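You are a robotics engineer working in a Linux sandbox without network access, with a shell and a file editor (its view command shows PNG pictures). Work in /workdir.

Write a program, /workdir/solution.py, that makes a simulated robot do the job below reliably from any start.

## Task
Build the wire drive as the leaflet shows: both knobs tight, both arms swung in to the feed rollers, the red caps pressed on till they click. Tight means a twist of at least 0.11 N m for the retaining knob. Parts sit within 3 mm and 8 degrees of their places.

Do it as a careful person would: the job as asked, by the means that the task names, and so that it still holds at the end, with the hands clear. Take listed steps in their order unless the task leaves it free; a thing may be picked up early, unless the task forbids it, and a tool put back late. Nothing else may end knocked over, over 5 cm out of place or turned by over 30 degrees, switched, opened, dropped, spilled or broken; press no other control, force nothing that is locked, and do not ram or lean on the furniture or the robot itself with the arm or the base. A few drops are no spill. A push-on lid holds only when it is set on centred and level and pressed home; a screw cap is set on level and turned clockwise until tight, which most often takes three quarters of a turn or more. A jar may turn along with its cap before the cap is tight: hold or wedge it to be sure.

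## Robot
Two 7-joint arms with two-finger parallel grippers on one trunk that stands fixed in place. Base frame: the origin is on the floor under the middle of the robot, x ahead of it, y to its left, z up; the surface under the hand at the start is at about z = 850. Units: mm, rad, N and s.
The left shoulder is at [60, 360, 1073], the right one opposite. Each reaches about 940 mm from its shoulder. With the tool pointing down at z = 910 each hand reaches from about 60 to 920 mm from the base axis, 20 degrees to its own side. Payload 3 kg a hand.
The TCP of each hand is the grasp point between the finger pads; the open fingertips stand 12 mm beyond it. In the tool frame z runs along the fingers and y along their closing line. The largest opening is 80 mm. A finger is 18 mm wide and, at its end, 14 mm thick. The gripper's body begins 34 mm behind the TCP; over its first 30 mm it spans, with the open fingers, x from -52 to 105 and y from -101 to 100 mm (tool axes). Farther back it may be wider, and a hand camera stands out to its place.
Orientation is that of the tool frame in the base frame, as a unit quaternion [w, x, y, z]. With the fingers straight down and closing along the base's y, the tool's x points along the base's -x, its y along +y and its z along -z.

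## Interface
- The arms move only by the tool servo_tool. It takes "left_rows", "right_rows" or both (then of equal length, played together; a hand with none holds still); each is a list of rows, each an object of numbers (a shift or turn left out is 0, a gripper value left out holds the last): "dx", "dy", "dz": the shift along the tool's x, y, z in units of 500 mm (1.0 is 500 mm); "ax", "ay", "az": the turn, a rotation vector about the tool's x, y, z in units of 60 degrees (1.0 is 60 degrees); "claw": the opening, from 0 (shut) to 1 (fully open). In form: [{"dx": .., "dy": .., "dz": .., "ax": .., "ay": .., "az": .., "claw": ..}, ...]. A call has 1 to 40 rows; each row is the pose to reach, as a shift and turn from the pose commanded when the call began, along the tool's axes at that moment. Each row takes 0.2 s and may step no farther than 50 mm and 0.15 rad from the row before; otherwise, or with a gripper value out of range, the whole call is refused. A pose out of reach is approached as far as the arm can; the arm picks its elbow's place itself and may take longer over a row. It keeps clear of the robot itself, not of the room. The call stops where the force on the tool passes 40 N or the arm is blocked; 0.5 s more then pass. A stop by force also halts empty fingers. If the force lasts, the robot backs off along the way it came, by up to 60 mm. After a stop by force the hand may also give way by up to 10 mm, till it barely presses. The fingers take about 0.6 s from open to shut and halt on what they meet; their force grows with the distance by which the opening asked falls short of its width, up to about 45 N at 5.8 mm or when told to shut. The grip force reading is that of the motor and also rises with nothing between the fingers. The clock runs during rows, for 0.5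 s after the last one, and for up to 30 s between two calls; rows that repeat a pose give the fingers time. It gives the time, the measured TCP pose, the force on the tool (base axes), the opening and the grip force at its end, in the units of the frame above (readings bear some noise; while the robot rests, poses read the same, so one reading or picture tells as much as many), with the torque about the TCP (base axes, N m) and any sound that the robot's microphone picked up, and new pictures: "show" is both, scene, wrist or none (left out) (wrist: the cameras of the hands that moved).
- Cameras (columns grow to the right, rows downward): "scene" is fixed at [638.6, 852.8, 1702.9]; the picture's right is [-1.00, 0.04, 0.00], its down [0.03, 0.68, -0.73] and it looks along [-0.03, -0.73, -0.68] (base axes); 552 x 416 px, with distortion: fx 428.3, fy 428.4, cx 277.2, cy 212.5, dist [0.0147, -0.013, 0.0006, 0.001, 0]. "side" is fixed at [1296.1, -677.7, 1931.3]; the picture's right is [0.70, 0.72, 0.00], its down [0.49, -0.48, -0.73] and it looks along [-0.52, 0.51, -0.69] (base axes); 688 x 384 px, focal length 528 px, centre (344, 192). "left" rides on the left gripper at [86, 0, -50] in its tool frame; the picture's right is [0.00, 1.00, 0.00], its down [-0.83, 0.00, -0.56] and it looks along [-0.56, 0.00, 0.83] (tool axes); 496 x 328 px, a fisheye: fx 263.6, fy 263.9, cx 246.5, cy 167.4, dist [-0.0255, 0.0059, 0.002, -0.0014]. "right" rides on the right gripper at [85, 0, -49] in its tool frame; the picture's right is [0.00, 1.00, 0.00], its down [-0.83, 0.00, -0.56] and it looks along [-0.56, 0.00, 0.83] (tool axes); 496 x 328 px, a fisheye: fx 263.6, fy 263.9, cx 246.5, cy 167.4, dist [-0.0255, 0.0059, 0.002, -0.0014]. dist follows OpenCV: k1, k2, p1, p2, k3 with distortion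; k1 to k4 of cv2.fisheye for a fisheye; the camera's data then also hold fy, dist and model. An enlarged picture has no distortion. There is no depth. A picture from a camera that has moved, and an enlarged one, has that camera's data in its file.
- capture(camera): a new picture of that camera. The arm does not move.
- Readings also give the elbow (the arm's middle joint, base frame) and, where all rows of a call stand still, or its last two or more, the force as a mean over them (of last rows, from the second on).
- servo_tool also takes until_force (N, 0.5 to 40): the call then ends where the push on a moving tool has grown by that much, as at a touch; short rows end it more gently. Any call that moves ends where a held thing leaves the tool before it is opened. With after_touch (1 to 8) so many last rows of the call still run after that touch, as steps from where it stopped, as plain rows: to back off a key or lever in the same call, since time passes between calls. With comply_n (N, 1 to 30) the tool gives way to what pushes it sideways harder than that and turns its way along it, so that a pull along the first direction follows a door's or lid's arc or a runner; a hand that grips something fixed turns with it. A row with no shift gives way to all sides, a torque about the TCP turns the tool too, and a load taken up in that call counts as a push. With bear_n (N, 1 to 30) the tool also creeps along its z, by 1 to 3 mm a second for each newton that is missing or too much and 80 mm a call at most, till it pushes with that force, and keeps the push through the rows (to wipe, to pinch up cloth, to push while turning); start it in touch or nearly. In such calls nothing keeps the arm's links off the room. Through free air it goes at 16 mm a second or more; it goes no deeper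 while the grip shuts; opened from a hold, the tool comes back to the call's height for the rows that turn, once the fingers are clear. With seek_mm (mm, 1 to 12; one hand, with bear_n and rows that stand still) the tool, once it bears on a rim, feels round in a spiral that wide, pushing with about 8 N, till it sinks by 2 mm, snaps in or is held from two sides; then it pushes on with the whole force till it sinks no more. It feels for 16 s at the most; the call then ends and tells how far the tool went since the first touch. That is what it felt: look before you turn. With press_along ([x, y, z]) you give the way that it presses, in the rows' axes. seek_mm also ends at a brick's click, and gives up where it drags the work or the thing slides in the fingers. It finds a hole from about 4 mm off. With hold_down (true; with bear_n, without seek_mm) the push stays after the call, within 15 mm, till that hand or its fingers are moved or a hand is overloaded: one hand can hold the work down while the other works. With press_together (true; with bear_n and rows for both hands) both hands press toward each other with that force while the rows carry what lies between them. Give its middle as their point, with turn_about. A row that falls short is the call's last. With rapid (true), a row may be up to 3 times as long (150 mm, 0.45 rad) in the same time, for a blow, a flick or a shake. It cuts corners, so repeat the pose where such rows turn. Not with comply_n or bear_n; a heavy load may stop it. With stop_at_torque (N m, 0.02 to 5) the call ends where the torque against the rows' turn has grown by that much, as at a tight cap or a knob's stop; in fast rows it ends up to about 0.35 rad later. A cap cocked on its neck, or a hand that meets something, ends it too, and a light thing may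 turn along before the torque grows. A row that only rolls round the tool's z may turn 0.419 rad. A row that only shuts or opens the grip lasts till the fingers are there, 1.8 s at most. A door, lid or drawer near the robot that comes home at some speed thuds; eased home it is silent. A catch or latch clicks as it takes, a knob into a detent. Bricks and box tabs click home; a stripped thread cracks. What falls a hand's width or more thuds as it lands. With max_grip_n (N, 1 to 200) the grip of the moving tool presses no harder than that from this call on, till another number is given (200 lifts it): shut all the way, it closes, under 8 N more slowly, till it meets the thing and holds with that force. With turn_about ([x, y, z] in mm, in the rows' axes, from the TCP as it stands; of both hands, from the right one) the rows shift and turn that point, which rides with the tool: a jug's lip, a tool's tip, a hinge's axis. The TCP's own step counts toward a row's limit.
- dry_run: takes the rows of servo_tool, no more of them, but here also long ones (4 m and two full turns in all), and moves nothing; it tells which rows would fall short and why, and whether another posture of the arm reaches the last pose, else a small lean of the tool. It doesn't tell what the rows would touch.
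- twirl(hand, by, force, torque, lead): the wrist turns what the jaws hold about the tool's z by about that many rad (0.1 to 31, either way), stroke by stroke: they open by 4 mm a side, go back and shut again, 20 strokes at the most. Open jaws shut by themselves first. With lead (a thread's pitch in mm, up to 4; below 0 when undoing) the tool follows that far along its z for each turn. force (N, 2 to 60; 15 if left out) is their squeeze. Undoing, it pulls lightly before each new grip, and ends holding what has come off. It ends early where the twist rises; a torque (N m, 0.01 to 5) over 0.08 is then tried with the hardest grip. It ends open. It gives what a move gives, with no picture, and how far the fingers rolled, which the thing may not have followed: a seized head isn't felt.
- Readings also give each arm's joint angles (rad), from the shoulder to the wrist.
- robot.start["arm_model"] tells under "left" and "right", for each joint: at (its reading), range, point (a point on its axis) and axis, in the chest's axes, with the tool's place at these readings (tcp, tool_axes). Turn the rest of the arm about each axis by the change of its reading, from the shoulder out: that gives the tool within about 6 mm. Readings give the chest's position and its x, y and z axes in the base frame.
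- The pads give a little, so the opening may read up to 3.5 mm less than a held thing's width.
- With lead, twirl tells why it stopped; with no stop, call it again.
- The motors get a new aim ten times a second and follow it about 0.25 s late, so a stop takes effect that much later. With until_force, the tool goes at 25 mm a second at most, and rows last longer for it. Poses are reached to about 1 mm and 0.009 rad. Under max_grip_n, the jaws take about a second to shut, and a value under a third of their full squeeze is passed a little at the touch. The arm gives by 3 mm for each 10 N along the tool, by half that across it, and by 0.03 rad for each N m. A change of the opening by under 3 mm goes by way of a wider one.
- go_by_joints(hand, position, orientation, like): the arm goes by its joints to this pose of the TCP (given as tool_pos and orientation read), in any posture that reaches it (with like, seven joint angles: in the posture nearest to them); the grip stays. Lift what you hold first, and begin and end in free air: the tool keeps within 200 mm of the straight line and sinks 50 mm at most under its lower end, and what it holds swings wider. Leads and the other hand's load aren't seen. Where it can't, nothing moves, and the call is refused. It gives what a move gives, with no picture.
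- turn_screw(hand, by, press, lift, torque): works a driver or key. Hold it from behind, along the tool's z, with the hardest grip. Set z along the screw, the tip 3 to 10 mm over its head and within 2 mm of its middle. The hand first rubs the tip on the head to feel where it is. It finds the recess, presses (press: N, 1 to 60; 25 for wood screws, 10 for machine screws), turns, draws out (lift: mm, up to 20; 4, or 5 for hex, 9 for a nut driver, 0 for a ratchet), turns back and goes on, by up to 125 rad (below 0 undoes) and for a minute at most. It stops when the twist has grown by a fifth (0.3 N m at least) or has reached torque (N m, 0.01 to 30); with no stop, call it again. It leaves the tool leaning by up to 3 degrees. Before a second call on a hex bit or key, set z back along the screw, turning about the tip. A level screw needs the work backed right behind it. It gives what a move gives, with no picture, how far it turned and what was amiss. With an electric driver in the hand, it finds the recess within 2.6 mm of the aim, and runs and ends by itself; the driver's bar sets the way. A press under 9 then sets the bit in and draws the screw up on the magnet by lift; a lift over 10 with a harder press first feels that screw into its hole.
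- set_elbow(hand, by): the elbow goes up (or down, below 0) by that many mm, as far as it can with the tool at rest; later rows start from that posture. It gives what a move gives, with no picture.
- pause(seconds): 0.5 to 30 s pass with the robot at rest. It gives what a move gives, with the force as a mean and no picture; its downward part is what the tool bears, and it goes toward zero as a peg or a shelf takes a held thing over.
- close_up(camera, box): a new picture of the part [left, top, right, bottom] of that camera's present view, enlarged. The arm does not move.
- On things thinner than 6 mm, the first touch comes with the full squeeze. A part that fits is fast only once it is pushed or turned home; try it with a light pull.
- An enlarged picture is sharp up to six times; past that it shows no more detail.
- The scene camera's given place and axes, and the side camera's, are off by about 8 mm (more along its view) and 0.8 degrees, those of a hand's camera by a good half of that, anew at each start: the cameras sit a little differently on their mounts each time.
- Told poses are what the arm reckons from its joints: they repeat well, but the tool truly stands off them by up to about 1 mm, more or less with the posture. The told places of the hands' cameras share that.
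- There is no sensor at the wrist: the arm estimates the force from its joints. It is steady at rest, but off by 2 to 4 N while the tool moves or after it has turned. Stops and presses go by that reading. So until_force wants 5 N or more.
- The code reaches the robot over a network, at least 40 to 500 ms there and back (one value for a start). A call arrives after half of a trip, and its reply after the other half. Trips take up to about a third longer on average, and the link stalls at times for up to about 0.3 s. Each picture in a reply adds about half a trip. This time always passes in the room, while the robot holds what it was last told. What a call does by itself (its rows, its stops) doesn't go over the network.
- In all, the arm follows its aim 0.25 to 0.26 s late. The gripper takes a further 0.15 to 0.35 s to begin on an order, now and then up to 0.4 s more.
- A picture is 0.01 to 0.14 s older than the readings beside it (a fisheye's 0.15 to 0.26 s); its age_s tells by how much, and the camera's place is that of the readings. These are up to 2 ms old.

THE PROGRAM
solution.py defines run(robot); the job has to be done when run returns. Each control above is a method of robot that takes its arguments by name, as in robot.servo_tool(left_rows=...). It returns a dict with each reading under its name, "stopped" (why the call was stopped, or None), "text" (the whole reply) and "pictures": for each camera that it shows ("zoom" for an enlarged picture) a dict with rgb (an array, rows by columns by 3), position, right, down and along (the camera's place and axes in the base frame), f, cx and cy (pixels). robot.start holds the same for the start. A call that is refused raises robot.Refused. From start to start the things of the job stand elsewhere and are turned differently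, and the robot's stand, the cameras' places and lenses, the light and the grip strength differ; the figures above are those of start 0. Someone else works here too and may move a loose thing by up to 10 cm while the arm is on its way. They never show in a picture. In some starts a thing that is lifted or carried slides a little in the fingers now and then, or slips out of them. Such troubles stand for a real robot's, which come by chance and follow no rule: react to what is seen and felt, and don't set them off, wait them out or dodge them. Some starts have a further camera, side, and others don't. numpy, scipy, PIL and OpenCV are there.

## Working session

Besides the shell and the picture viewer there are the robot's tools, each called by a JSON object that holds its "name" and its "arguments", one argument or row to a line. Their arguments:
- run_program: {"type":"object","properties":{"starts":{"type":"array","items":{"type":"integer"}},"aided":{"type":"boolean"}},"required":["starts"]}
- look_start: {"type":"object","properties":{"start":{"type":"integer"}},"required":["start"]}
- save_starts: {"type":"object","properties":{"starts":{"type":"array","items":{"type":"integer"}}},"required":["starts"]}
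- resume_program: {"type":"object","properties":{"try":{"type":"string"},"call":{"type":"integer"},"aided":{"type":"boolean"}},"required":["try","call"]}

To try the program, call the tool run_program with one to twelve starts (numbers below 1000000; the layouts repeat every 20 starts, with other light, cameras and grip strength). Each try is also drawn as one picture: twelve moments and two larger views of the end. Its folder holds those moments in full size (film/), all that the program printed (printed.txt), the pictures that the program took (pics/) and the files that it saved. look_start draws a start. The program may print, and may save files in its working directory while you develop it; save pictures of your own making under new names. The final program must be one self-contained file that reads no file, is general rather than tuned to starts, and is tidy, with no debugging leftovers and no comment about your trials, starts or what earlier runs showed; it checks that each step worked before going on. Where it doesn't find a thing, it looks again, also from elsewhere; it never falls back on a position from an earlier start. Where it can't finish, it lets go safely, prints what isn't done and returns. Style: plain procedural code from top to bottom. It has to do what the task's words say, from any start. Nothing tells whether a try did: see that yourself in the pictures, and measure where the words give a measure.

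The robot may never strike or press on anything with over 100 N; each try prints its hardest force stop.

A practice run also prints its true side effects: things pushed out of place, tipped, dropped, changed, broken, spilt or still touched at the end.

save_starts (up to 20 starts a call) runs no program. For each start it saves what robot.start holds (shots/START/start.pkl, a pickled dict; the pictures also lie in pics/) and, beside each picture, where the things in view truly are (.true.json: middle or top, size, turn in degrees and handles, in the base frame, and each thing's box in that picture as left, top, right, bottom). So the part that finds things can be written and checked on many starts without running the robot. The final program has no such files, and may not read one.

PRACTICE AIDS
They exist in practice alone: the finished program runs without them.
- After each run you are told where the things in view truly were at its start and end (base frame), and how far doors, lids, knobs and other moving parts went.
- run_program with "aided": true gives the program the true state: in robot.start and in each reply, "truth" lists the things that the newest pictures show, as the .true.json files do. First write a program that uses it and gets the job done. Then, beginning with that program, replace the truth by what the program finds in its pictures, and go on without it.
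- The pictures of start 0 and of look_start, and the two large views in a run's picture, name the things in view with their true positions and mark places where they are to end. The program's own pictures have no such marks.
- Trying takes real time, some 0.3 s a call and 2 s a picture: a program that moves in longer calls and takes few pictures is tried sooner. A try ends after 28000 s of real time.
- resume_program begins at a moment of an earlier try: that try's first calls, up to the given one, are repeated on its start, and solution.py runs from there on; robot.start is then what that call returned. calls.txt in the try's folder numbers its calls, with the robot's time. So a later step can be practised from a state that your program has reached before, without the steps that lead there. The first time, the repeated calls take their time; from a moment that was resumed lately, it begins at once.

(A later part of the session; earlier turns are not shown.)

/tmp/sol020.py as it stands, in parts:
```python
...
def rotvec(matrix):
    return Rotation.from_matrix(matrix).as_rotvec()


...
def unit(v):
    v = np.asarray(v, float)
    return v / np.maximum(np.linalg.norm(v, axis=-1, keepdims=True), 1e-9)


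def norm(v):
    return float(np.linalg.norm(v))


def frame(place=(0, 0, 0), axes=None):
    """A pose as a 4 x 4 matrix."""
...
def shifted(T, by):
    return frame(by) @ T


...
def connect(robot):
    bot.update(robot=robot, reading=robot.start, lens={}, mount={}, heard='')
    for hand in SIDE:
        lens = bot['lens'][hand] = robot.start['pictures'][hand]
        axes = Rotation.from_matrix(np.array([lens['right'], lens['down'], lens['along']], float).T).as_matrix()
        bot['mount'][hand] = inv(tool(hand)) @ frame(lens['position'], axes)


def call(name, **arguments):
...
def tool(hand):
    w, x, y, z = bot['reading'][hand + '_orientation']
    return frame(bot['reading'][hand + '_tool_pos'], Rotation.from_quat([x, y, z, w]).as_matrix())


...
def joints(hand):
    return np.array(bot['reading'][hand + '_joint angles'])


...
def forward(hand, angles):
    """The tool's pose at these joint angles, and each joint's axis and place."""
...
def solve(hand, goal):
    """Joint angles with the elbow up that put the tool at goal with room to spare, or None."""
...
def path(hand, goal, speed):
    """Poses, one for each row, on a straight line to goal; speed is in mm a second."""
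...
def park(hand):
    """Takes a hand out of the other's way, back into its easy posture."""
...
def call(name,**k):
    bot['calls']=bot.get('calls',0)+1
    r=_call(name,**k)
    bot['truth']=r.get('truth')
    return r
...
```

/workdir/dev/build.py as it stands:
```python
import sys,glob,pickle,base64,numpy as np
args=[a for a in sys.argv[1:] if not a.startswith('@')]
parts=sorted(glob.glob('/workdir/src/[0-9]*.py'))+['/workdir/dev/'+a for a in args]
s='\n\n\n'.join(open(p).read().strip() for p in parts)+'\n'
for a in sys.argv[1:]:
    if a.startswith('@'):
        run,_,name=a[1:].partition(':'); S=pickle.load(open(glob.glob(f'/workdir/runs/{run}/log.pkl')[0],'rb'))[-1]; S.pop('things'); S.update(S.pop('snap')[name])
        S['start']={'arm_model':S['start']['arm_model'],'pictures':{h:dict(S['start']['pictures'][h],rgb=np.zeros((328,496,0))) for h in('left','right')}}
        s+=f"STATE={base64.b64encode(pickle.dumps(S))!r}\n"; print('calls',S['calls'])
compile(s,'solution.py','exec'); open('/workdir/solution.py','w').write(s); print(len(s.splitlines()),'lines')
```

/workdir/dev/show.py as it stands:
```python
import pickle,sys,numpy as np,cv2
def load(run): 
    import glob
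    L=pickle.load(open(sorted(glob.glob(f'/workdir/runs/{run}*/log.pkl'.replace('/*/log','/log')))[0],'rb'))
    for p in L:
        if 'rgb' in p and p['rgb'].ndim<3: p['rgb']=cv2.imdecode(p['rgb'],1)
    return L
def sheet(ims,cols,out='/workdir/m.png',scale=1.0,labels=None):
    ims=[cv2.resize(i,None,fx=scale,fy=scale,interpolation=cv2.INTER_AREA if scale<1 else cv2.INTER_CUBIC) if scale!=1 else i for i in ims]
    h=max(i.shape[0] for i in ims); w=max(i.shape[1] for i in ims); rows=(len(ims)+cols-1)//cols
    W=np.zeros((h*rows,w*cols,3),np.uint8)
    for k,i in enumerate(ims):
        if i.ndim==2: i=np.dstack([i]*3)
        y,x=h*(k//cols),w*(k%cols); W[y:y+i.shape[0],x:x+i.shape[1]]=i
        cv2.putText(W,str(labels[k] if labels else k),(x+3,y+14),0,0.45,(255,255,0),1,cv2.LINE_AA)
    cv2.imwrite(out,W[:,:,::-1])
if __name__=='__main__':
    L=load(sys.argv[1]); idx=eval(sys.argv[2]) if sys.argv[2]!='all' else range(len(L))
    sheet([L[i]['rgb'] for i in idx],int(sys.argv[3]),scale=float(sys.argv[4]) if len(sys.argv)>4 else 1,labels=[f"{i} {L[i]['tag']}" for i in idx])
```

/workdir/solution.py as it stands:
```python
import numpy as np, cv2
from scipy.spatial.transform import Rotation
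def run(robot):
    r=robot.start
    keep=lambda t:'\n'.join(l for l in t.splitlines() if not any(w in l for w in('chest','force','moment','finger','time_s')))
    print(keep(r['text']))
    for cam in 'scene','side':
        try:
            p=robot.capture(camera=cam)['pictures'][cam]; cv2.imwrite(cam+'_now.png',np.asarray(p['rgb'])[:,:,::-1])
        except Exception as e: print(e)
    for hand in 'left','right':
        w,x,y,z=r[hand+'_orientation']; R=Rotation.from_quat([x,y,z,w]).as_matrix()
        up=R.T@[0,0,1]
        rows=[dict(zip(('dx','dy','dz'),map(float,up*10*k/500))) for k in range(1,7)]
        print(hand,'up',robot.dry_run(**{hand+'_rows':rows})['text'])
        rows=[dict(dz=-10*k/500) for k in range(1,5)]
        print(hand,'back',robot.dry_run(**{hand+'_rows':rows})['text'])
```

{"name": "resume_program", "arguments": {
  "try": "020_start30",
  "call": 731
}}

```text
start 30: the program ran to its end; ended at 1433 s after 6 calls; force stops 0; side effects: drive knob1 is still touched; picture: runs/022_start30/film.png
truly, at the start (base frame, mm): middle wire guide middle [631.0, -374.0, 881.0], turned 106.0 degrees; inlet wire guide middle [660.0, 268.0, 881.0], turned -13.0 degrees; drive pinion middle [597.0, 148.0, 870.0], turned -161.0 degrees; gear wheel middle [536.0, 337.0, 871.0], turned -34.0 degrees; feed roller middle [553.0, -93.0, 856.0], turned -71.0 degrees; pressure arm middle [707.0, 322.0, 878.0], turned -79.0 degrees; gear wheel middle [633.0, 387.0, 863.0], turned 24.0 degrees; feed roller middle [655.0, -467.0, 864.0], turned 111.0 degrees; pressure arm middle [750.0, -351.0, 878.0], turned -18.0 degrees; retaining knob middle [701.0, -269.0, 875.0], turned -110.0 degrees; pivot cap middle [665.0, 190.0, 874.0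], turned -27.0 degrees; retaining knob middle [584.0, -409.0, 875.0], turned -95.0 degrees; pivot cap middle [760.0, -223.0, 858.0], turned -174.0 degrees; gear board middle [631.0, 267.0, 858.0], turned -79.0 degrees; roller board middle [684.0, -352.0, 858.0], turned -95.0 degrees; wire drive housing middle [675.0, -40.0, 890.0], turned -90.0 degrees
truly, at the end (base frame, mm): middle wire guide middle [661.0, -33.0, 915.0], turned 90.0 degrees; inlet wire guide middle [661.0, 46.0, 915.0], turned -91.0 degrees; drive pinion middle [625.0, -33.0, 910.0], turned 78.0 degrees; gear wheel middle [642.0, 3.0, 905.0], turned -74.0 degrees; feed roller middle [642.0, 3.0, 916.0], turned -145.0 degrees; pressure arm middle [690.0, 22.0, 912.0], turned -117.0 degrees; gear wheel middle [642.0, -69.0, 905.0], turned 5.0 degrees; feed roller middle [642.0, -69.0, 916.0], turned 122.0 degrees; pressure arm middle [689.0, -90.0, 912.0], turned 118.0 degrees; retaining knob middle [642.0, 3.0, 931.0], turned -94.0 degrees; pivot cap middle [703.0, 49.0, 931.0], turned -14.0 degrees; retaining knob middle [642.0, -69.0, 931.0], turned -73.0 degrees; pivot cap middle [736.0, -315.0, 876.0], turned 20.0 degrees; roller board middle [684.0, -352.0, 858.0], turned -95.0 degrees; hollow metal block middle [942.0, -159.0, 906.0], turned -90.0 degrees; wire drive housing middle [674.0, -40.0, 890.0], turned -90.0 degrees
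truly, parts that move: emergency stop knob slides from 0 (shut) to 7 (open) mm: 0 at the start, 0 to 0 on the way, 0 at the end; axis carriage slides from 0 (shut) to 1300 (open) mm: 0 at the start, 0 to 0 on the way, 0 at the end
left_tool_pos: [400.3, 389.7, 1201.4]
left_orientation: [-0.003, -0.001, 1.0, 0.001]
left_joint angles: [-2.199, 0.962, 2.487, 2.33, -0.522, 1.655, 0.485]
left_elbow: [-30.1, 569.0, 1308.0]
right_tool_pos: [724.4, -280.6, 927.5]
right_orientation: [0.237, 0.742, -0.532, 0.333]
right_joint angles: [1.351, 1.454, -1.421, 1.761, 0.712, 0.929, -1.963]
right_elbow: [207.9, -70.2, 1096.8]
right joints allow a turn about the tool's z of: [4.014, -2.443]
the right forearm leant on something, up to 20 N
stops so far: 1
stopped in row 5 (right hand): the arm was blocked (forearm on something outside); the commanded pose is now the measured one
left up every row is in reach
left back every row is in reach
right up every row is in reach
right back every row is in reach
```

{"name": "resume_program", "arguments": {
  "try": "020_start28",
  "call": 624
}}

```text
start 28: the program ran to its end; ended at 1306 s after 6 calls; force stops 0; side effects: none; picture: runs/023_start28/film.png
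truly, at the start (base frame, mm): middle wire guide middle [713.0, -112.0, 865.0], turned -21.0 degrees; inlet wire guide middle [588.0, 385.0, 881.0], turned -176.0 degrees; drive pinion middle [578.0, 230.0, 860.0], turned -59.0 degrees; gear wheel middle [650.0, 250.0, 868.0], turned -38.0 degrees; feed roller middle [643.0, -352.0, 867.0], turned 7.0 degrees; pressure arm middle [669.0, 371.0, 878.0], turned 61.0 degrees; gear wheel middle [720.0, 277.0, 871.0], turned 11.0 degrees; feed roller middle [577.0, -146.0, 872.0], turned 16.0 degrees; pressure arm middle [758.0, -210.0, 878.0], turned 167.0 degrees; retaining knob middle [535.0, -362.0, 864.0], turned 160.0 degrees; pivot cap middle [688.0, 483.0, 858.0], turned 115.0 degrees; retaining knob middle [722.0, -362.0, 859.0], turned 81.0 degrees; pivot cap middle [549.0, -295.0, 874.0], turned -21.0 degrees; roller board middle [675.0, -245.0, 858.0], turned -90.0 degrees; wire drive housing middle [675.0, 60.0, 890.0], turned -90.0 degrees; gear board middle [703.0, 356.0, 858.0], turned -89.0 degrees
truly, at the end (base frame, mm): middle wire guide middle [661.0, 67.0, 915.0], turned 91.0 degrees; inlet wire guide middle [661.0, 145.0, 915.0], turned -90.0 degrees; drive pinion middle [625.0, 67.0, 910.0], turned -27.0 degrees; gear wheel middle [642.0, 102.0, 905.0], turned -39.0 degrees; feed roller middle [642.0, 31.0, 916.0], turned 27.0 degrees; pressure arm middle [689.0, 123.0, 912.0], turned -118.0 degrees; gear wheel middle [643.0, 31.0, 905.0], turned -10.0 degrees; feed roller middle [642.0, 103.0, 916.0], turned 33.0 degrees; pressure arm middle [689.0, 11.0, 912.0], turned 118.0 degrees; retaining knob middle [642.0, 31.0, 931.0], turned -145.0 degrees; pivot cap middle [703.0, 149.0, 931.0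], turned 141.0 degrees; retaining knob middle [642.0, 103.0, 931.0], turned 158.0 degrees; pivot cap middle [703.0, -15.0, 931.0], turned 0.0 degrees; wire drive housing middle [674.0, 60.0, 890.0], turned -90.0 degrees; hollow metal block middle [942.0, -59.0, 906.0], turned -90.0 degrees; knurled fixture pin middle [900.0, 50.0, 859.0], turned -19.0 degrees
truly, parts that move: emergency stop knob slides from 0 (shut) to 7 (open) mm: 0 at the start, 0 to 0 on the way, 0 at the end; axis carriage slides from 0 (shut) to 1300 (open) mm: 0 at the start, 0 to 0 on the way, 0 at the end
left_tool_pos: [401.1, 390.7, 1199.9]
left_orientation: [0.0, 0.0, 1.0, 0.0]
left_joint angles: [-0.712, -0.778, 0.435, 2.361, 0.3, 1.513, -0.41]
left_elbow: [-44.9, 223.0, 1350.1]
right_tool_pos: [732.0, -20.5, 1037.7]
right_orientation: [-0.1, 0.145, 0.984, 0.016]
right_joint angles: [0.393, 1.075, 0.133, 0.445, 0.023, 1.77, 0.761]
right_elbow: [349.2, -229.0, 1150.9]
right hand out of reach, approached as far as the arm can: row 2 (row 2: the arm is stretched; short by 9.0 mm and 0.0 rad)
right joints allow a turn about the tool's z of: [1.222, -4.538]
left up every row is in reach
left back every row is in reach
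right up right hand would fall short: row 2, 3, 4, 5, 6 (row 2: the arm is stretched; short by 11.0 mm and 0.0 rad; no clear posture reaches the last pose from here; it does with the tool turned by [0.489, -0.157, -0.105] rad about the base axes)
right back right hand would fall short: row 1, 2, 3, 4 (row 1: the arm is stretched; short by 7.0 mm and 0.0 rad; no clear posture reaches the last pose from here; it does with the tool turned by [0.489, -0.157, -0.105] rad about the base axes)
```

```bash
cd /workdir && ls runs/022_start30 && python3 -c "
import cv2,glob
ims=[cv2.imread(f) for f in sorted(glob.glob('runs/022_start30/*_now.png'))]
ims=[cv2.resize(i,None,fx=1100/i.shape[1],fy=1100/i.shape[1],interpolation=cv2.INTER_CUBIC) for i in ims]
cv2.imwrite('m.png',cv2.vconcat(ims))"; python3 - <<'E'
import pickle,numpy as np
S=pickle.load(open('/workdir/runs/020_start30/log.pkl','rb'))[-1]
for h in 'left','right': print(h,S['start']['arm_model'][h])
E
```

```text
calls.txt
film
film.png
pics
printed.txt
scene_now.png
side_now.png
solution.py
left {'at': [0.09931, 0.05515, 0.06545, 1.70013, -0.00785, 1.38544, 0.16197], 'range': [[-2.86234, 2.86234], [-1.72788, 1.72788], [-2.86234, 2.86234], [0.10472, 3.03687], [-2.86234, 2.86234], [-0.57596, 3.12414], [-3.64774, 2.07694]], 'point': [[60.0, 360.0, 0.0], [60.0, 360.0, 0.0], [77.3, 358.3, 315.5], [158.6, 344.8, 311.0], [545.9, 280.4, 321.7], [545.9, 280.4, 321.7], [632.9, 266.3, 214.8]], 'axis': [[0.0, 0.0, -1.0], [0.0992, 0.9951, 0.0], [-0.0549, 0.0055, -0.9985], [0.1639, 0.9865, -0.0036], [-0.9697, 0.1618, 0.1833], [0.1653, 0.9862, 0.0042], [-0.0016, -0.004, 1.0]], 'slides': [False, False, False, False, False, False, False], 'tcp': [633.0, 266.7, 114.8], 'tool_axes': [[-1.0, 0.0042, -0.0016], [0.0042, 1.0, 0.004], [0.0016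, 0.004, -1.0]]}
right {'at': [0.10681, -0.39479, 0.10542, 2.36562, 0.04381, 1.1692, 0.18675], 'range': [[-2.86234, 2.86234], [-1.72788, 1.72788], [-2.86234, 2.86234], [0.10472, 3.03687], [-2.86234, 2.86234], [-0.57596, 3.12414], [-3.64774, 2.07694]], 'point': [[60.0, -360.0, 0.0], [60.0, -360.0, 0.0], [-60.8, -373.0, 291.7], [13.6, -356.3, 323.3], [391.8, -281.0, 248.9], [391.8, -281.0, 248.9], [478.3, -264.7, 141.9]], 'axis': [[0.0, 0.0, 1.0], [-0.1066, 0.9943, 0.0], [-0.3823, -0.041, 0.9231], [-0.2025, 0.9784, -0.0404], [0.9043, 0.171, -0.391], [-0.1859, 0.9826, -0.0002], [-0.0002, -0.0002, -1.0]], 'slides': [False, False, False, False, False, False, False], 'tcp': [478.2, -264.7, 41.9], 'tool_axes': [[-1.0, -0.0003, 0.0002], [-0.0003, 1.0, -0.0002], [-0.0002, -0.0002, -1.0]]}
```

View /workdir/m.png

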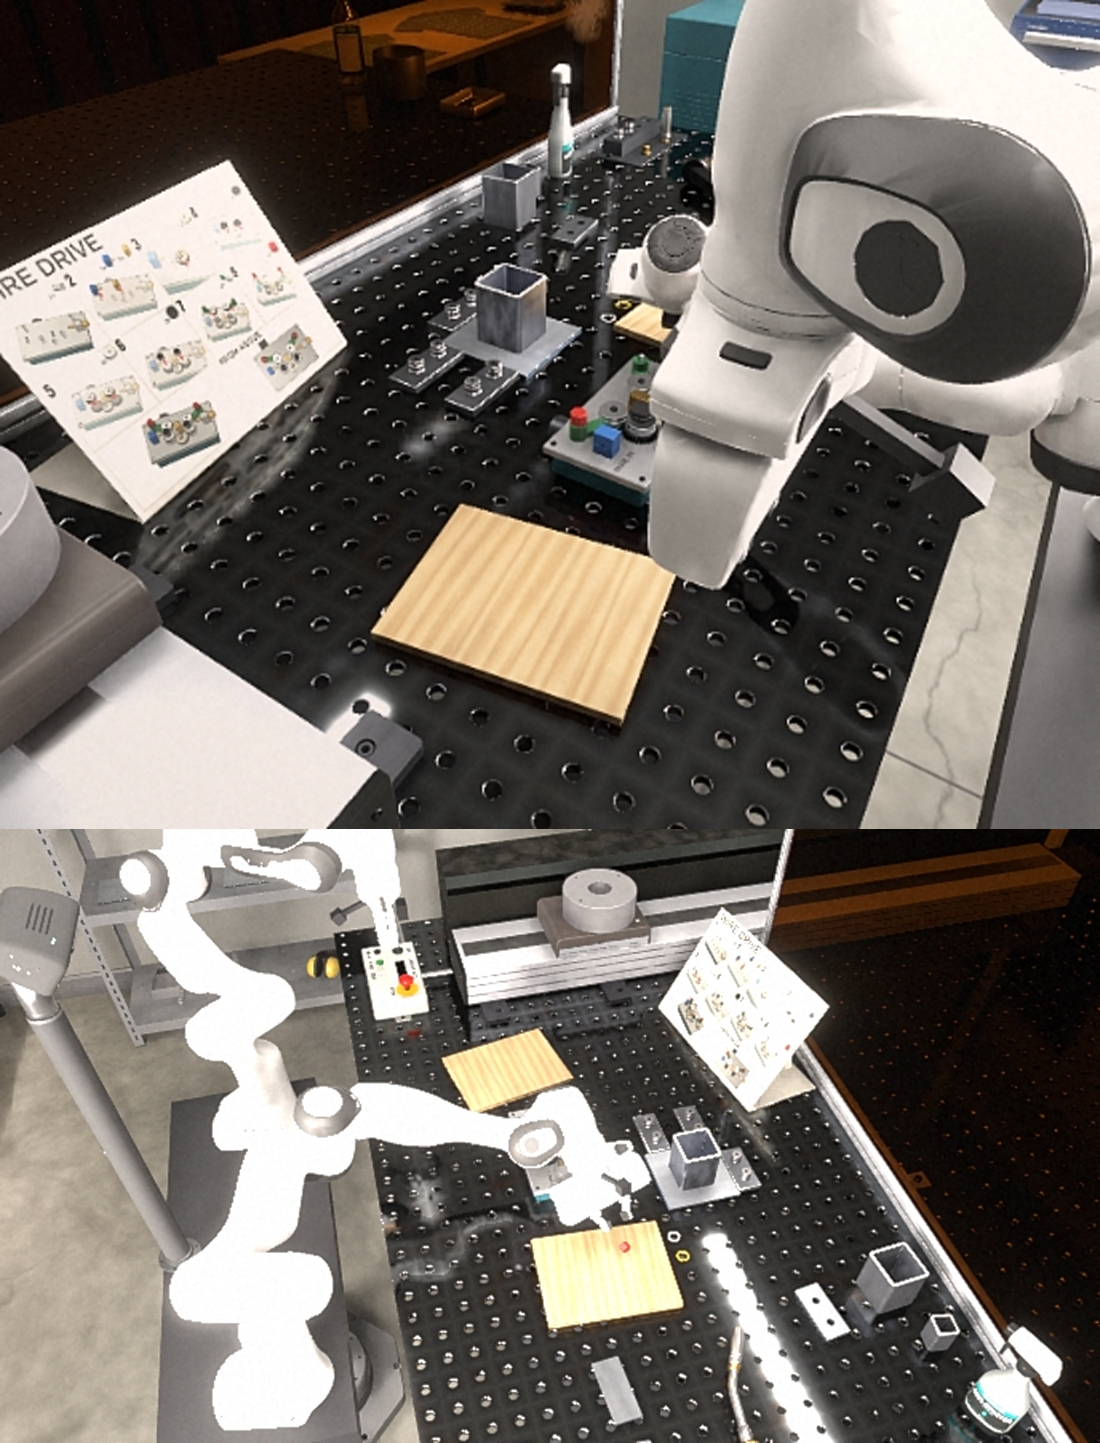

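```bash
cd /workdir && cat > dev/t_post.py <<'E'
def run(robot):
    np.set_printoptions(precision=2,suppress=True,linewidth=200)
    connect(robot)
    def quat(T):
        x,y,z,w=Rotation.from_matrix(T[:3,:3]).as_quat(); return [float(v) for v in (w,x,y,z)]
    def show(tag,hand,goal,r=None):
        q=joints(hand); s=solve(hand,tool(hand)); P=forward(hand,q)[2]
        notes=[l[:170] for l in (r or bot['reading'])['text'].splitlines() if 'reach' in l or 'short' in l or 'joints' in l and 'allow' not in l]
        print(f"  {tag:8s} t{bot['reading']['time_s']:.0f} miss {norm(tool(hand)[:3,3]-goal[:3,3]):.0f}/{np.degrees(norm(rotvec(tool(hand)[:3,:3]@goal[:3,:3].T))):.0f} q{q} elbow {P[3].round()} wrist z {P[4][2]:.0f}",notes or '')
        return s
    hand='right'; park('left')
    for x,y,yaw,lean in (725,-281,109,48),(759,-222,135,30),(600,-300,-100,-48),(650,100,20,-45),(560,-420,-150,45),(700,-400,80,-45),(520,-150,60,48):
        goal=frame([x,y,1060],rz(yaw)@ry(lean)@DOWN); s=solve(hand,goal)
        print(x,y,yaw,lean,'solve',s, '' if s is None else (forward(hand,s)[2][3].round(),forward(hand,s)[2][4][2].round()))
        if s is None: continue
        try: go(hand,goal)
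        except Trouble as e: print('  ',e)
        show('rows',hand,goal)
        try:
            if yaw in (109,-100,80):
                r=call('set_elbow',hand=hand,by=300); show('elbow',hand,goal,r)
            r=call('go_by_joints',hand=hand,position=[float(v) for v in goal[:3,3]],orientation=quat(goal),like=[float(v) for v in s]); show('joints',hand,goal,r)
            low=shifted(goal,[0,0,-50]); go(hand,low); show('down',hand,low)
        except Trouble as e: print('  ',e)
    print(r['text'])
    try: park(hand)
    except Trouble as e: print('  ',e)
    show('park',hand,tool(hand)); print(solve(hand,tool(hand)))
E
python3 dev/build.py t_post.py
```

```text
1930 lines
```

{"name": "run_program", "arguments": {
  "starts": [30]
}}

```text
start 30: the program ran to its end; ended at 59 s after 24 calls; force stops 0; side effects: none; picture: runs/024_start30/film.png
truly, at the start (base frame, mm): middle wire guide middle [631.0, -374.0, 881.0], turned 106.0 degrees; inlet wire guide middle [660.0, 268.0, 881.0], turned -13.0 degrees; drive pinion middle [597.0, 148.0, 870.0], turned -161.0 degrees; gear wheel middle [536.0, 337.0, 871.0], turned -34.0 degrees; feed roller middle [553.0, -93.0, 856.0], turned -71.0 degrees; pressure arm middle [707.0, 322.0, 878.0], turned -79.0 degrees; gear wheel middle [633.0, 387.0, 863.0], turned 24.0 degrees; feed roller middle [655.0, -467.0, 864.0], turned 111.0 degrees; pressure arm middle [750.0, -351.0, 878.0], turned -18.0 degrees; retaining knob middle [701.0, -269.0, 875.0], turned -110.0 degrees; pivot cap middle [665.0, 190.0, 874.0], turned -27.0 degrees; retaining knob middle [584.0, -409.0, 875.0], turned -95.0 degrees; pivot cap middle [760.0, -223.0, 858.0], turned -174.0 degrees; gear board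 middle [631.0, 267.0, 858.0], turned -79.0 degrees; roller board middle [684.0, -352.0, 858.0], turned -95.0 degrees; wire drive housing middle [675.0, -40.0, 890.0], turned -90.0 degrees
truly, at the end (base frame, mm): middle wire guide middle [631.0, -374.0, 881.0], turned 106.0 degrees; inlet wire guide middle [660.0, 268.0, 881.0], turned -13.0 degrees; drive pinion middle [597.0, 148.0, 870.0], turned -161.0 degrees; gear wheel middle [536.0, 337.0, 871.0], turned -34.0 degrees; feed roller middle [553.0, -93.0, 856.0], turned -71.0 degrees; pressure arm middle [707.0, 322.0, 878.0], turned -79.0 degrees; gear wheel middle [633.0, 387.0, 863.0], turned 24.0 degrees; feed roller middle [655.0, -467.0, 864.0], turned 111.0 degrees; pressure arm middle [750.0, -351.0, 878.0], turned -18.0 degrees; retaining knob middle [701.0, -269.0, 875.0], turned -110.0 degrees; pivot cap middle [665.0, 190.0, 874.0], turned -27.0 degrees; retaining knob middle [584.0, -409.0, 875.0], turned -95.0 degrees; pivot cap middle [760.0, -223.0, 858.0], turned -174.0 degrees; emergency stop knob middle [440.0, 584.0, 932.0], slid to 0.0 (shut 0.0, open 7.0); gear board middle [631.0, 267.0, 858.0], turned -79.0 degrees; roller board middle [684.0, -352.0, 858.0], turned -95.0 degrees
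truly, parts that move: emergency stop knob slides from 0 (shut) to 7 (open) mm: 0 at the start, 0 to 0 on the way, 0 at the end
 t23 miss 1/0 q[ 0.76  0.47 -0.16  1.81 -0.92  0.17  1.15] elbow [ 226. -222. 1318.] wrist z 1132 
560 -420 -150 45 solve [ 0.28 -0.31 -0.42  2.57  1.05  0.4   1.56] (array([  47., -399., 1397.]), np.float64(1207.0))
  rows     t29 miss 0/0 q[-2.32  0.52  2.16  2.65  0.43  0.2   2.  ] elbow [  32. -492. 1371.] wrist z 1181 
  joints   t34 miss 1/0 q[ 0.26 -0.3  -0.4   2.57  1.05  0.4   1.56] elbow [  47. -396. 1397.] wrist z 1207 
  down     t36 miss 1/0 q[ 0.33 -0.19 -0.46  2.56  1.33  0.39  1.28] elbow [  84. -391. 1397.] wrist z 1174 
700 -400 80 -45 solve [-0.22  0.34 -0.04  1.73  0.84  1.29 -2.  ] (array([ 237., -404., 1344.]), np.float64(1232.0))
  rows     t44 miss 1/0 q[ 0.12  0.38 -0.46  1.72  0.96  1.38 -2.05] elbow [ 248. -373. 1340.] wrist z 1235 
  elbow    t44 miss 1/0 q[ 0.13  0.37 -0.46  1.72  0.96  1.38 -2.05] elbow [ 248. -373. 1340.] wrist z 1235 ['right hand out of reach, approached as far as the arm can: row 1']
  joints   t46 miss 0/0 q[-0.23  0.34 -0.04  1.73  0.84  1.29 -2.  ] elbow [ 237. -405. 1344.] wrist z 1233 
  down     t48 miss 1/0 q[-0.23  0.4  -0.03  1.76  0.86  1.23 -2.07] elbow [ 253. -408. 1332.] wrist z 1185 
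520 -150 60 48 solve [ 0.48  0.36  0.13  1.63 -0.39  1.92 -0.42] (array([ 222., -265., 1340.]), np.float64(1258.0))
  rows     t51 miss 1/0 q[ 0.5   0.36  0.1   1.63 -0.38  1.92 -0.42] elbow [ 222. -262. 1339.] wrist z 1256 
  joints   t52 miss 0/0 q[ 0.5   0.36  0.1   1.63 -0.38  1.92 -0.42] elbow [ 222. -262. 1339.] wrist z 1257 
  down     t54 miss 1/0 q[ 0.49  0.4   0.1   1.7  -0.38  1.82 -0.39] elbow [ 232. -259. 1332.] wrist z 1209 
time_s: 52.2
left_tool_pos: [399.9, 390.0, 1200.0]
left_orientation: [0.0, 0.002, 1.0, 0.002]
left_contact_force: [1.1, 1.0, -0.3]
left_moment: [-0.07, 0.07, 0.09]
left_finger_gap: 79.9
left_gripper_force: 0.0
left_joint angles: [0.007, -0.693, -0.066, 2.377, -0.047, 1.456, -0.044]
left_elbow: [-78.0, 366.0, 1369.2]
right_tool_pos: [520.1, -149.7, 1059.8]
right_orientation: [-0.351, -0.457, 0.791, -0.206]
right_contact_force: [-3.0, -0.1, -3.4]
right_moment: [-0.1, -0.22, 0.11]
right_finger_gap: 79.9
right_gripper_force: 0.1
right_joint angles: [0.497, 0.363, 0.103, 1.632, -0.384, 1.918, -0.421]
right_elbow: [222.0, -262.0, 1338.9]
chest position: [0.0, 0.1, 1073.1]
chest axes: [[1.0, 0.0, 0.0], [0.0, 1.0, 0.0], [0.0, 0.0, 1.0]]
  park     t59 miss 0/0 q[ 0.18 -0.7  -0.19  2.37 -0.12  1.47  0.05] elbow [ -78. -400. 1367.] wrist z 1409 
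[-0.06 -0.69 -0.02  2.37 -0.01  1.46 -0.07]
```

```bash
cd /workdir && cat runs/024_start30/printed.txt | head -30
```

```text
725 -281 109 48 solve [ 0.27  0.39  0.05  1.68 -0.92  1.24 -1.19] (array([ 247., -303., 1334.]), np.float64(1223.0))
  rows     t7 miss 1/0 q[ 0.19  0.39  0.14  1.68 -0.95  1.27 -1.18] elbow [ 251. -310. 1334.] wrist z 1224 
  elbow    t8 miss 0/0 q[ 0.19  0.39  0.14  1.68 -0.95  1.27 -1.18] elbow [ 251. -310. 1334.] wrist z 1224 ['right hand out of reach, approached as far as the arm can: row 1']
  joints   t9 miss 0/0 q[ 0.26  0.39  0.07  1.68 -0.93  1.25 -1.19] elbow [ 249. -305. 1334.] wrist z 1223 
  down     t10 miss 0/0 q[ 0.26  0.45  0.06  1.71 -0.96  1.19 -1.11] elbow [ 263. -301. 1322.] wrist z 1178 
759 -222 135 30 solve [ 0.25  0.39  0.04  1.65 -0.6   0.92 -1.75] (array([ 251., -308., 1333.]), np.float64(1231.0))
  rows     t12 miss 0/0 q[ 0.1   0.4   0.21  1.65 -0.68  0.94 -1.7 ] elbow [ 255. -322. 1333.] wrist z 1233 
  joints   t14 miss 1/0 q[ 0.24  0.4   0.05  1.65 -0.61  0.92 -1.74] elbow [ 252. -309. 1332.] wrist z 1231 
  down     t15 miss 1/0 q[ 0.24  0.45  0.04  1.69 -0.65  0.84 -1.68] elbow [ 264. -306. 1322.] wrist z 1186 
600 -300 -100 -48 solve None 
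650 100 20 -45 solve [ 0.66  0.39 -0.03  1.81 -0.83  0.26  1.02] (array([ 217., -242., 1334.]), np.float64(1174.0))
  rows     t20 miss 2/0 q[ 0.83  0.39 -0.21  1.84 -0.68  0.21  0.93] elbow [ 205. -229. 1335.] wrist z 1170 
  joints   t21 miss 1/0 q[ 0.69  0.39 -0.07  1.82 -0.81  0.25  1.01] elbow [ 215. -239. 1334.] wrist z 1173 
  down     t23 miss 1/0 q[ 0.76  0.47 -0.16  1.81 -0.92  0.17  1.15] elbow [ 226. -222. 1318.] wrist z 1132 
560 -420 -150 45 solve [ 0.28 -0.31 -0.42  2.57  1.05  0.4   1.56] (array([  47., -399., 1397.]), np.float64(1207.0))
  rows     t29 miss 0/0 q[-2.32  0.52  2.16  2.65  0.43  0.2   2.  ] elbow [  32. -492. 1371.] wrist z 1181 
  joints   t34 miss 1/0 q[ 0.26 -0.3  -0.4   2.57  1.05  0.4   1.56] elbow [  47. -396. 1397.] wrist z 1207 
  down     t36 miss 1/0 q[ 0.33 -0.19 -0.46  2.56  1.33  0.39  1.28] elbow [  84. -391. 1397.] wrist z 1174 
700 -400 80 -45 solve [-0.22  0.34 -0.04  1.73  0.84  1.29 -2.  ] (array([ 237., -404., 1344.]), np.float64(1232.0))
  rows     t44 miss 1/0 q[ 0.12  0.38 -0.46  1.72  0.96  1.38 -2.05] elbow [ 248. -373. 1340.] wrist z 1235 
  elbow    t44 miss 1/0 q[ 0.13  0.37 -0.46  1.72  0.96  1.38 -2.05] elbow [ 248. -373. 1340.] wrist z 1235 ['right hand out of reach, approached as far as the arm can: row 1']
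  joints   t46 miss 0/0 q[-0.23  0.34 -0.04  1.73  0.84  1.29 -2.  ] elbow [ 237. -405. 1344.] wrist z 1233 
  down     t48 miss 1/0 q[-0.23  0.4  -0.03  1.76  0.86  1.23 -2.07] elbow [ 253. -408. 1332.] wrist z 1185 
520 -150 60 48 solve [ 0.48  0.36  0.13  1.63 -0.39  1.92 -0.42] (array([ 222., -265., 1340.]), np.float64(1258.0))
  rows     t51 miss 1/0 q[ 0.5   0.36  0.1   1.63 -0.38  1.92 -0.42] elbow [ 222. -262. 1339.] wrist z 1256 
  joints   t52 miss 0/0 q[ 0.5   0.36  0.1   1.63 -0.38  1.92 -0.42] elbow [ 222. -262. 1339.] wrist z 1257 
  down     t54 miss 1/0 q[ 0.49  0.4   0.1   1.7  -0.38  1.82 -0.39] elbow [ 232. -259. 1332.] wrist z 1209 
time_s: 52.2
left_tool_pos: [399.9, 390.0, 1200.0]
left_orientation: [0.0, 0.002, 1.0, 0.002]
```

```bash
cd /workdir && cat dev/lib.py dev/tri.py; sed -n 1,75p src/20_shapes.py; cat > /tmp/w.py <<'E'
import sys; sys.path.insert(0,'/workdir/dev')
from lib import *
import pickle,types
S=pickle.load(open('/workdir/runs/020_start30/log.pkl','rb'))[-1]
bot.update(robot=types.SimpleNamespace(start=S['start']),reading=S['reading'])
T,A,P=forward('right',np.array([1.351, 1.454, -1.421, 1.761, 0.712, 0.929, -1.963]))
print(T.round(2)); print(P.round()); print(A.round(2))
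knob=np.array([642,-69,940.])
z=unit(P[4]-P[3]); y=A[5]; 
print('knob rel wrist',knob-P[4],'along forearm',(knob-P[4])@A[4],'along axis6',(knob-P[4])@y,'dist',norm(knob-P[4]))
E
python3 /tmp/w.py
```

```text
import sys,glob,pickle,time
import numpy as np, cv2
from scipy.spatial.transform import Rotation
from scipy.optimize import least_squares
from scipy import ndimage
for _f in sorted(glob.glob('/workdir/src/[0-9]*.py')): exec(compile(open(_f).read(),_f,'exec'))
sys.path.insert(0,'/workdir/dev')
from show import load,sheet
def mkpic(p,delta=np.eye(4)):
    M=Rotation.from_matrix(np.array([p['right'],p['down'],p['along']]).T).as_matrix()
    told=frame(p['position'],M)
    return dict(rgb=p['rgb'],told=told,cam=told@delta,f=p['f'],mid=np.array([p['cx'],p['cy']])-0.5,cache={},screens=[],hand=p.get('hand'))
def draw(pic,items,reach=0.5,scale=1,edges='edges'):
    im=cv2.resize(pic['rgb'],None,fx=scale,fy=scale,interpolation=cv2.INTER_CUBIC) if scale!=1 else pic['rgb'].copy()
    for shape,T in items:
        pts,across,miss,good,w=match(shape,T,pic,reach,edges)
        for u,g in zip(project(pic,pts)[0],good):
            u=(u+.5)*scale-.5
            cv2.circle(im,(int(round(u[0]*8)),int(round(u[1]*8))),8,(0,255,0) if g>.5 else (255,0,255),-1,cv2.LINE_AA,3)
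    return im
import json,numpy as np,cv2
from scipy.optimize import least_squares
H=np.array([662,-83,900.])
def cam(n):
    d=json.load(open(f'shots/11/pics/000_{n}.json')); return d
C=[cam('scene'),cam('side')]; print({k:v for k,v in C[1].items()})
def ray(i,p,x=np.zeros(6)):
    d=C[i]; u=(np.array(p,float)-[0,1040*i])/2.5
    K=np.array([[d['f'],0,d['cx']],[0,d.get('fy',d['f']),d['cy']],[0,0,1]]); v=cv2.undistortPoints(u.reshape(1,1,2),K,np.array(d.get('dist',[0]*5),float)).ravel()
    w=cv2.Rodrigues(x[3:])[0]@(np.array([d['right'],d['down'],d['along']]).T@np.r_[v,1]); return np.array(d['position'])+x[:3]-H,w/np.linalg.norm(w)
known=[[((693,604),(60,110,0)),((802,645),(-60,110,0)),((875,498),(-60,-110,0)),((776,467),(60,-110,0)),((645,802),(9,322,-18)),((866,418),(2,-260,-18)),((563,890),(38,422,-40))],
       [((818,1497),(60,110,0)),((887,1440),(-60,110,0)),((758,1351),(-60,-110,0)),((687,1403),(60,-110,0)),((984,1582),(9,322,-18)),((645,1334),(2,-260,-18)),((1036,1658),(38,422,-40)),((1335,1572),(-222,616,38))]]
X=[]
for i in 0,1:
    def f(x): return np.r_[np.concatenate([np.cross(P-ray(i,p,x)[0],ray(i,p,x)[1]) for p,P in known[i]]),x[:3]/8]
    r=least_squares(f,np.zeros(6)); X.append(r.x); print(r.x.round(3),np.abs(r.fun).max())
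def tri(n,a,b):
    A=0;B=0
    for i,p in enumerate((a,b)):
        o,w=ray(i,p,X[i]); M=np.eye(3)-np.outer(w,w); A=A+M;B=B+M@o
    P=np.linalg.solve(A,B); print(n,P.round(),'miss',round(np.linalg.norm(np.cross(P-o,w))))
def at(n,i,p,z):
    o,w=ray(i,p,X[i]); print(n,(o+w*(z-o[2])/w[2]).round())
tri('leaf top r',(344,241),(343,1572)); tri('leaf bot r',(476,478),(540,1645)); tri('leaf bot l',(175,712),(748,1953))
tri('flange hole',(41,771),(992,1868)); tri('flange hole',(139,858),(1097,1791)); tri('carriage corner',(312,912),(1090,1748))
tri('nozzle',(783,260),(392,1330)); tri('nut',(886,193),(347,1220))
for a,b in ((600,342),(483,1470)),((655,358),(535,1433)),((625,390),(578,1465)),((568,372),(527,1503)): tri('tube',a,b)
for z in 250,280: at('flange mid',1,(1093,1882),z); at('flange rim',1,(1093,1773),z); at('flange rim',1,(971,1882),z);at('leaf top l',1,(553,1945),z-50)
for z in 60,100,140: at('beam',1,(1222,1617),z); at('beam',1,(1100,1750),z); at('beam scene',0,(330,930),z); at('carr',1,(905,1935),z)
at('box',1,(1268,1605),5);at('box',1,(1338,1525),5)
for p in (1093,1773),(971,1882),(1215,1882),(1093,1882): at('flange rim',1,p,195)
exec(open('/workdir/dev/lib.py').read())
class R: start=pickle.load(open('shots/11/start.pkl','rb'))
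bot.update(robot=R,reading=R.start)
T,ax,pl=forward('left',np.array([-0.506, 1.098, 0.719, 1.105, 0.176, 1.48, 1.115])); print((T[:3,3]-H).round(),(pl-H).round(),ax[5].round(2),(apply(T,[0,0,-207])-H).round())
a=solve('left',T); print(a.round(2),(forward('left',a)[2]-H).round())
d=C[1]; x=X[1]; M=cv2.Rodrigues(x[3:])[0]@np.array([d['right'],d['down'],d['along']]).T
im=cv2.resize(cv2.imread('runs/019_start11/side_now.png'),None,fx=3,fy=3,interpolation=cv2.INTER_CUBIC)
for P,r in [(apply(T,[0,0,-s]),50) for s in (150,207,260)]+[(pl[4],60)]:
    v=(P-d['position']-x[:3])@M; u=(v[:2]/v[2]*d['f']+[344,192])*3; cv2.circle(im,tuple(u.astype(int)),int(3*r*d['f']/v[2]),(0,0,255),1); cv2.circle(im,tuple(u.astype(int)),3,(0,0,255),-1)
cv2.imwrite('m.png',im[400:,900:1800])
# ---------------------------------------------------------------- shapes
# A shape is a list of solids (for hiding and for clearance) and a table of edge samples with the columns
# point, tangent, the normals of the two faces that meet there, length, and its sort.

SHARP, OUTLINE_ONLY, BUSY, PLAIN = 0, 1, 12, 13


def edge_rows(a, b, n1, n2, step, sort=SHARP):
    a, b = np.asarray(a, float), np.asarray(b, float)
    n = max(1, round(norm(b - a) / step))
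    return [np.r_[a + (b - a) * (i + 0.5) / n, unit(b - a), n1, n2, norm(b - a) / n, sort] for i in range(n)]


def placed(rows, T):
    rows = np.array(rows)
    rows[:, :3] = apply(T, rows[:, :3])
    for i in (3, 6, 9):
        rows[:, i:i + 3] = rows[:, i:i + 3] @ T[:3, :3].T
    return rows


def lathe(profile, T=np.eye(4), step=1.5, hidden=()):
    """Edges of a body of revolution; its (radius, z) profile runs outward below and inward on top."""
    profile = np.array(profile, float)
    way = unit(np.diff(profile, axis=0))
    normals = np.c_[way[:, 1], -way[:, 0]]
    rows = []
    for i in range(1, len(profile) - 1):
        r, z = profile[i]
        n = max(12, round(2 * np.pi * r / step))
        for a in np.arange(n) * 2 * np.pi / n if i not in hidden else []:
            c, s = np.cos(a), np.sin(a)
            faces = [(q * c, q * s, w) for q, w in normals[i - 1:i + 1]]
            rows.append(np.r_[r * c, r * s, z, -s, c, 0, faces[0], faces[1], 2 * np.pi * r / n, SHARP])
    for (r0, z0), (r1, z1), (q, w) in zip(profile, profile[1:], normals):
        if q > 0.5 and z1 - z0 > 1.9:
            for a in np.arange(48) * np.pi / 24:
                c, s = np.cos(a), np.sin(a)
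                faces = [(q * np.cos(a + d), q * np.sin(a + d), w) for d in (-np.pi / 48, np.pi / 48)]
                rows += edge_rows([r0 * c, r0 * s, z0], [r1 * c, r1 * s, z1], *faces, 1.5 * step, OUTLINE_ONLY)
    return placed(rows, T)


def prism(outline, z0, z1, step=1.5, posts=None):
    """Edges of an upright prism on an anticlockwise outline; posts picks the corners with upright edges."""
    outline = np.array(outline, float)
    way = unit(np.roll(outline, -1, 0) - outline)
    normals = np.c_[way[:, 1], -way[:, 0], np.zeros(len(way))]
    rows = []
    for i, (a, b) in enumerate(zip(outline, np.roll(outline, -1, 0))):
        rows += edge_rows([*a, z1], [*b, z1], normals[i], [0, 0, 1], step)
        rows += edge_rows([*a, z0], [*b, z0], normals[i], [0, 0, -1], step)
        if posts is None or posts(i):
            rows += edge_rows([*a, z0], [*a, z1], normals[i - 1], normals[i], step if posts is None else 3 * step)
    return np.array(rows)


def block(lo, hi, step=1.5):
    return prism([(lo[0], lo[1]), (hi[0], lo[1]), (hi[0], hi[1]), (lo[0], hi[1])], lo[2], hi[2], step)


def seam(x, y, z):
    """A level line round a block of these half widths."""
    corners = [(-x, -y, z), (x, -y, z), (x, y, z), (-x, y, z)]
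    normals = [(0, -1, 0), (1, 0, 0), (0, 1, 0), (-1, 0, 0)]
    return np.array([r for i, n in enumerate(normals) for r in edge_rows(corners[i], corners[(i + 1) % 4], n, n, 1.5)])


def ring(radius, centre, normal):
    """A circle on a face: the mouth of a hole or a mark."""
    rows = lathe([(radius + 1, 0), (radius, 0), (radius - 1, 0)], frame(centre, swing([0, 0, 1], normal)), 1.2)
    return rows


def teeth(count, root, tip, z0, z1, root_half, tip_half):
[[ 2.1000e-01 -9.5000e-01  2.4000e-01  7.2503e+02]
 [-6.3000e-01 -3.2000e-01 -7.1000e-01 -2.8135e+02]
 [ 7.5000e-01 -0.0000e+00 -6.7000e-01  9.2763e+02]
 [ 0.0000e+00  0.0000e+00  0.0000e+00  1.0000e+00]]
[[  60. -360. 1073.]
 [  60. -360. 1073.]
 [ 129.  -54. 1110.]
 [ 209.  -70. 1097.]
 [ 591. -140. 1040.]
 [ 591. -140. 1040.]
 [ 701. -211.  994.]]
[[ 0.    0.    1.  ]
 [-0.98  0.22  0.  ]
 [ 0.22  0.97  0.12]
 [-0.12  0.14 -0.98]
 [ 0.91 -0.38 -0.17]
 [ 0.17  0.71 -0.69]
 [ 0.24 -0.71 -0.67]]
knob rel wrist [  51.16334072   71.11532351 -100.06044581] along forearm 36.42986212409752 along axis6 127.60131998510927 dist 132.99311819310574
```

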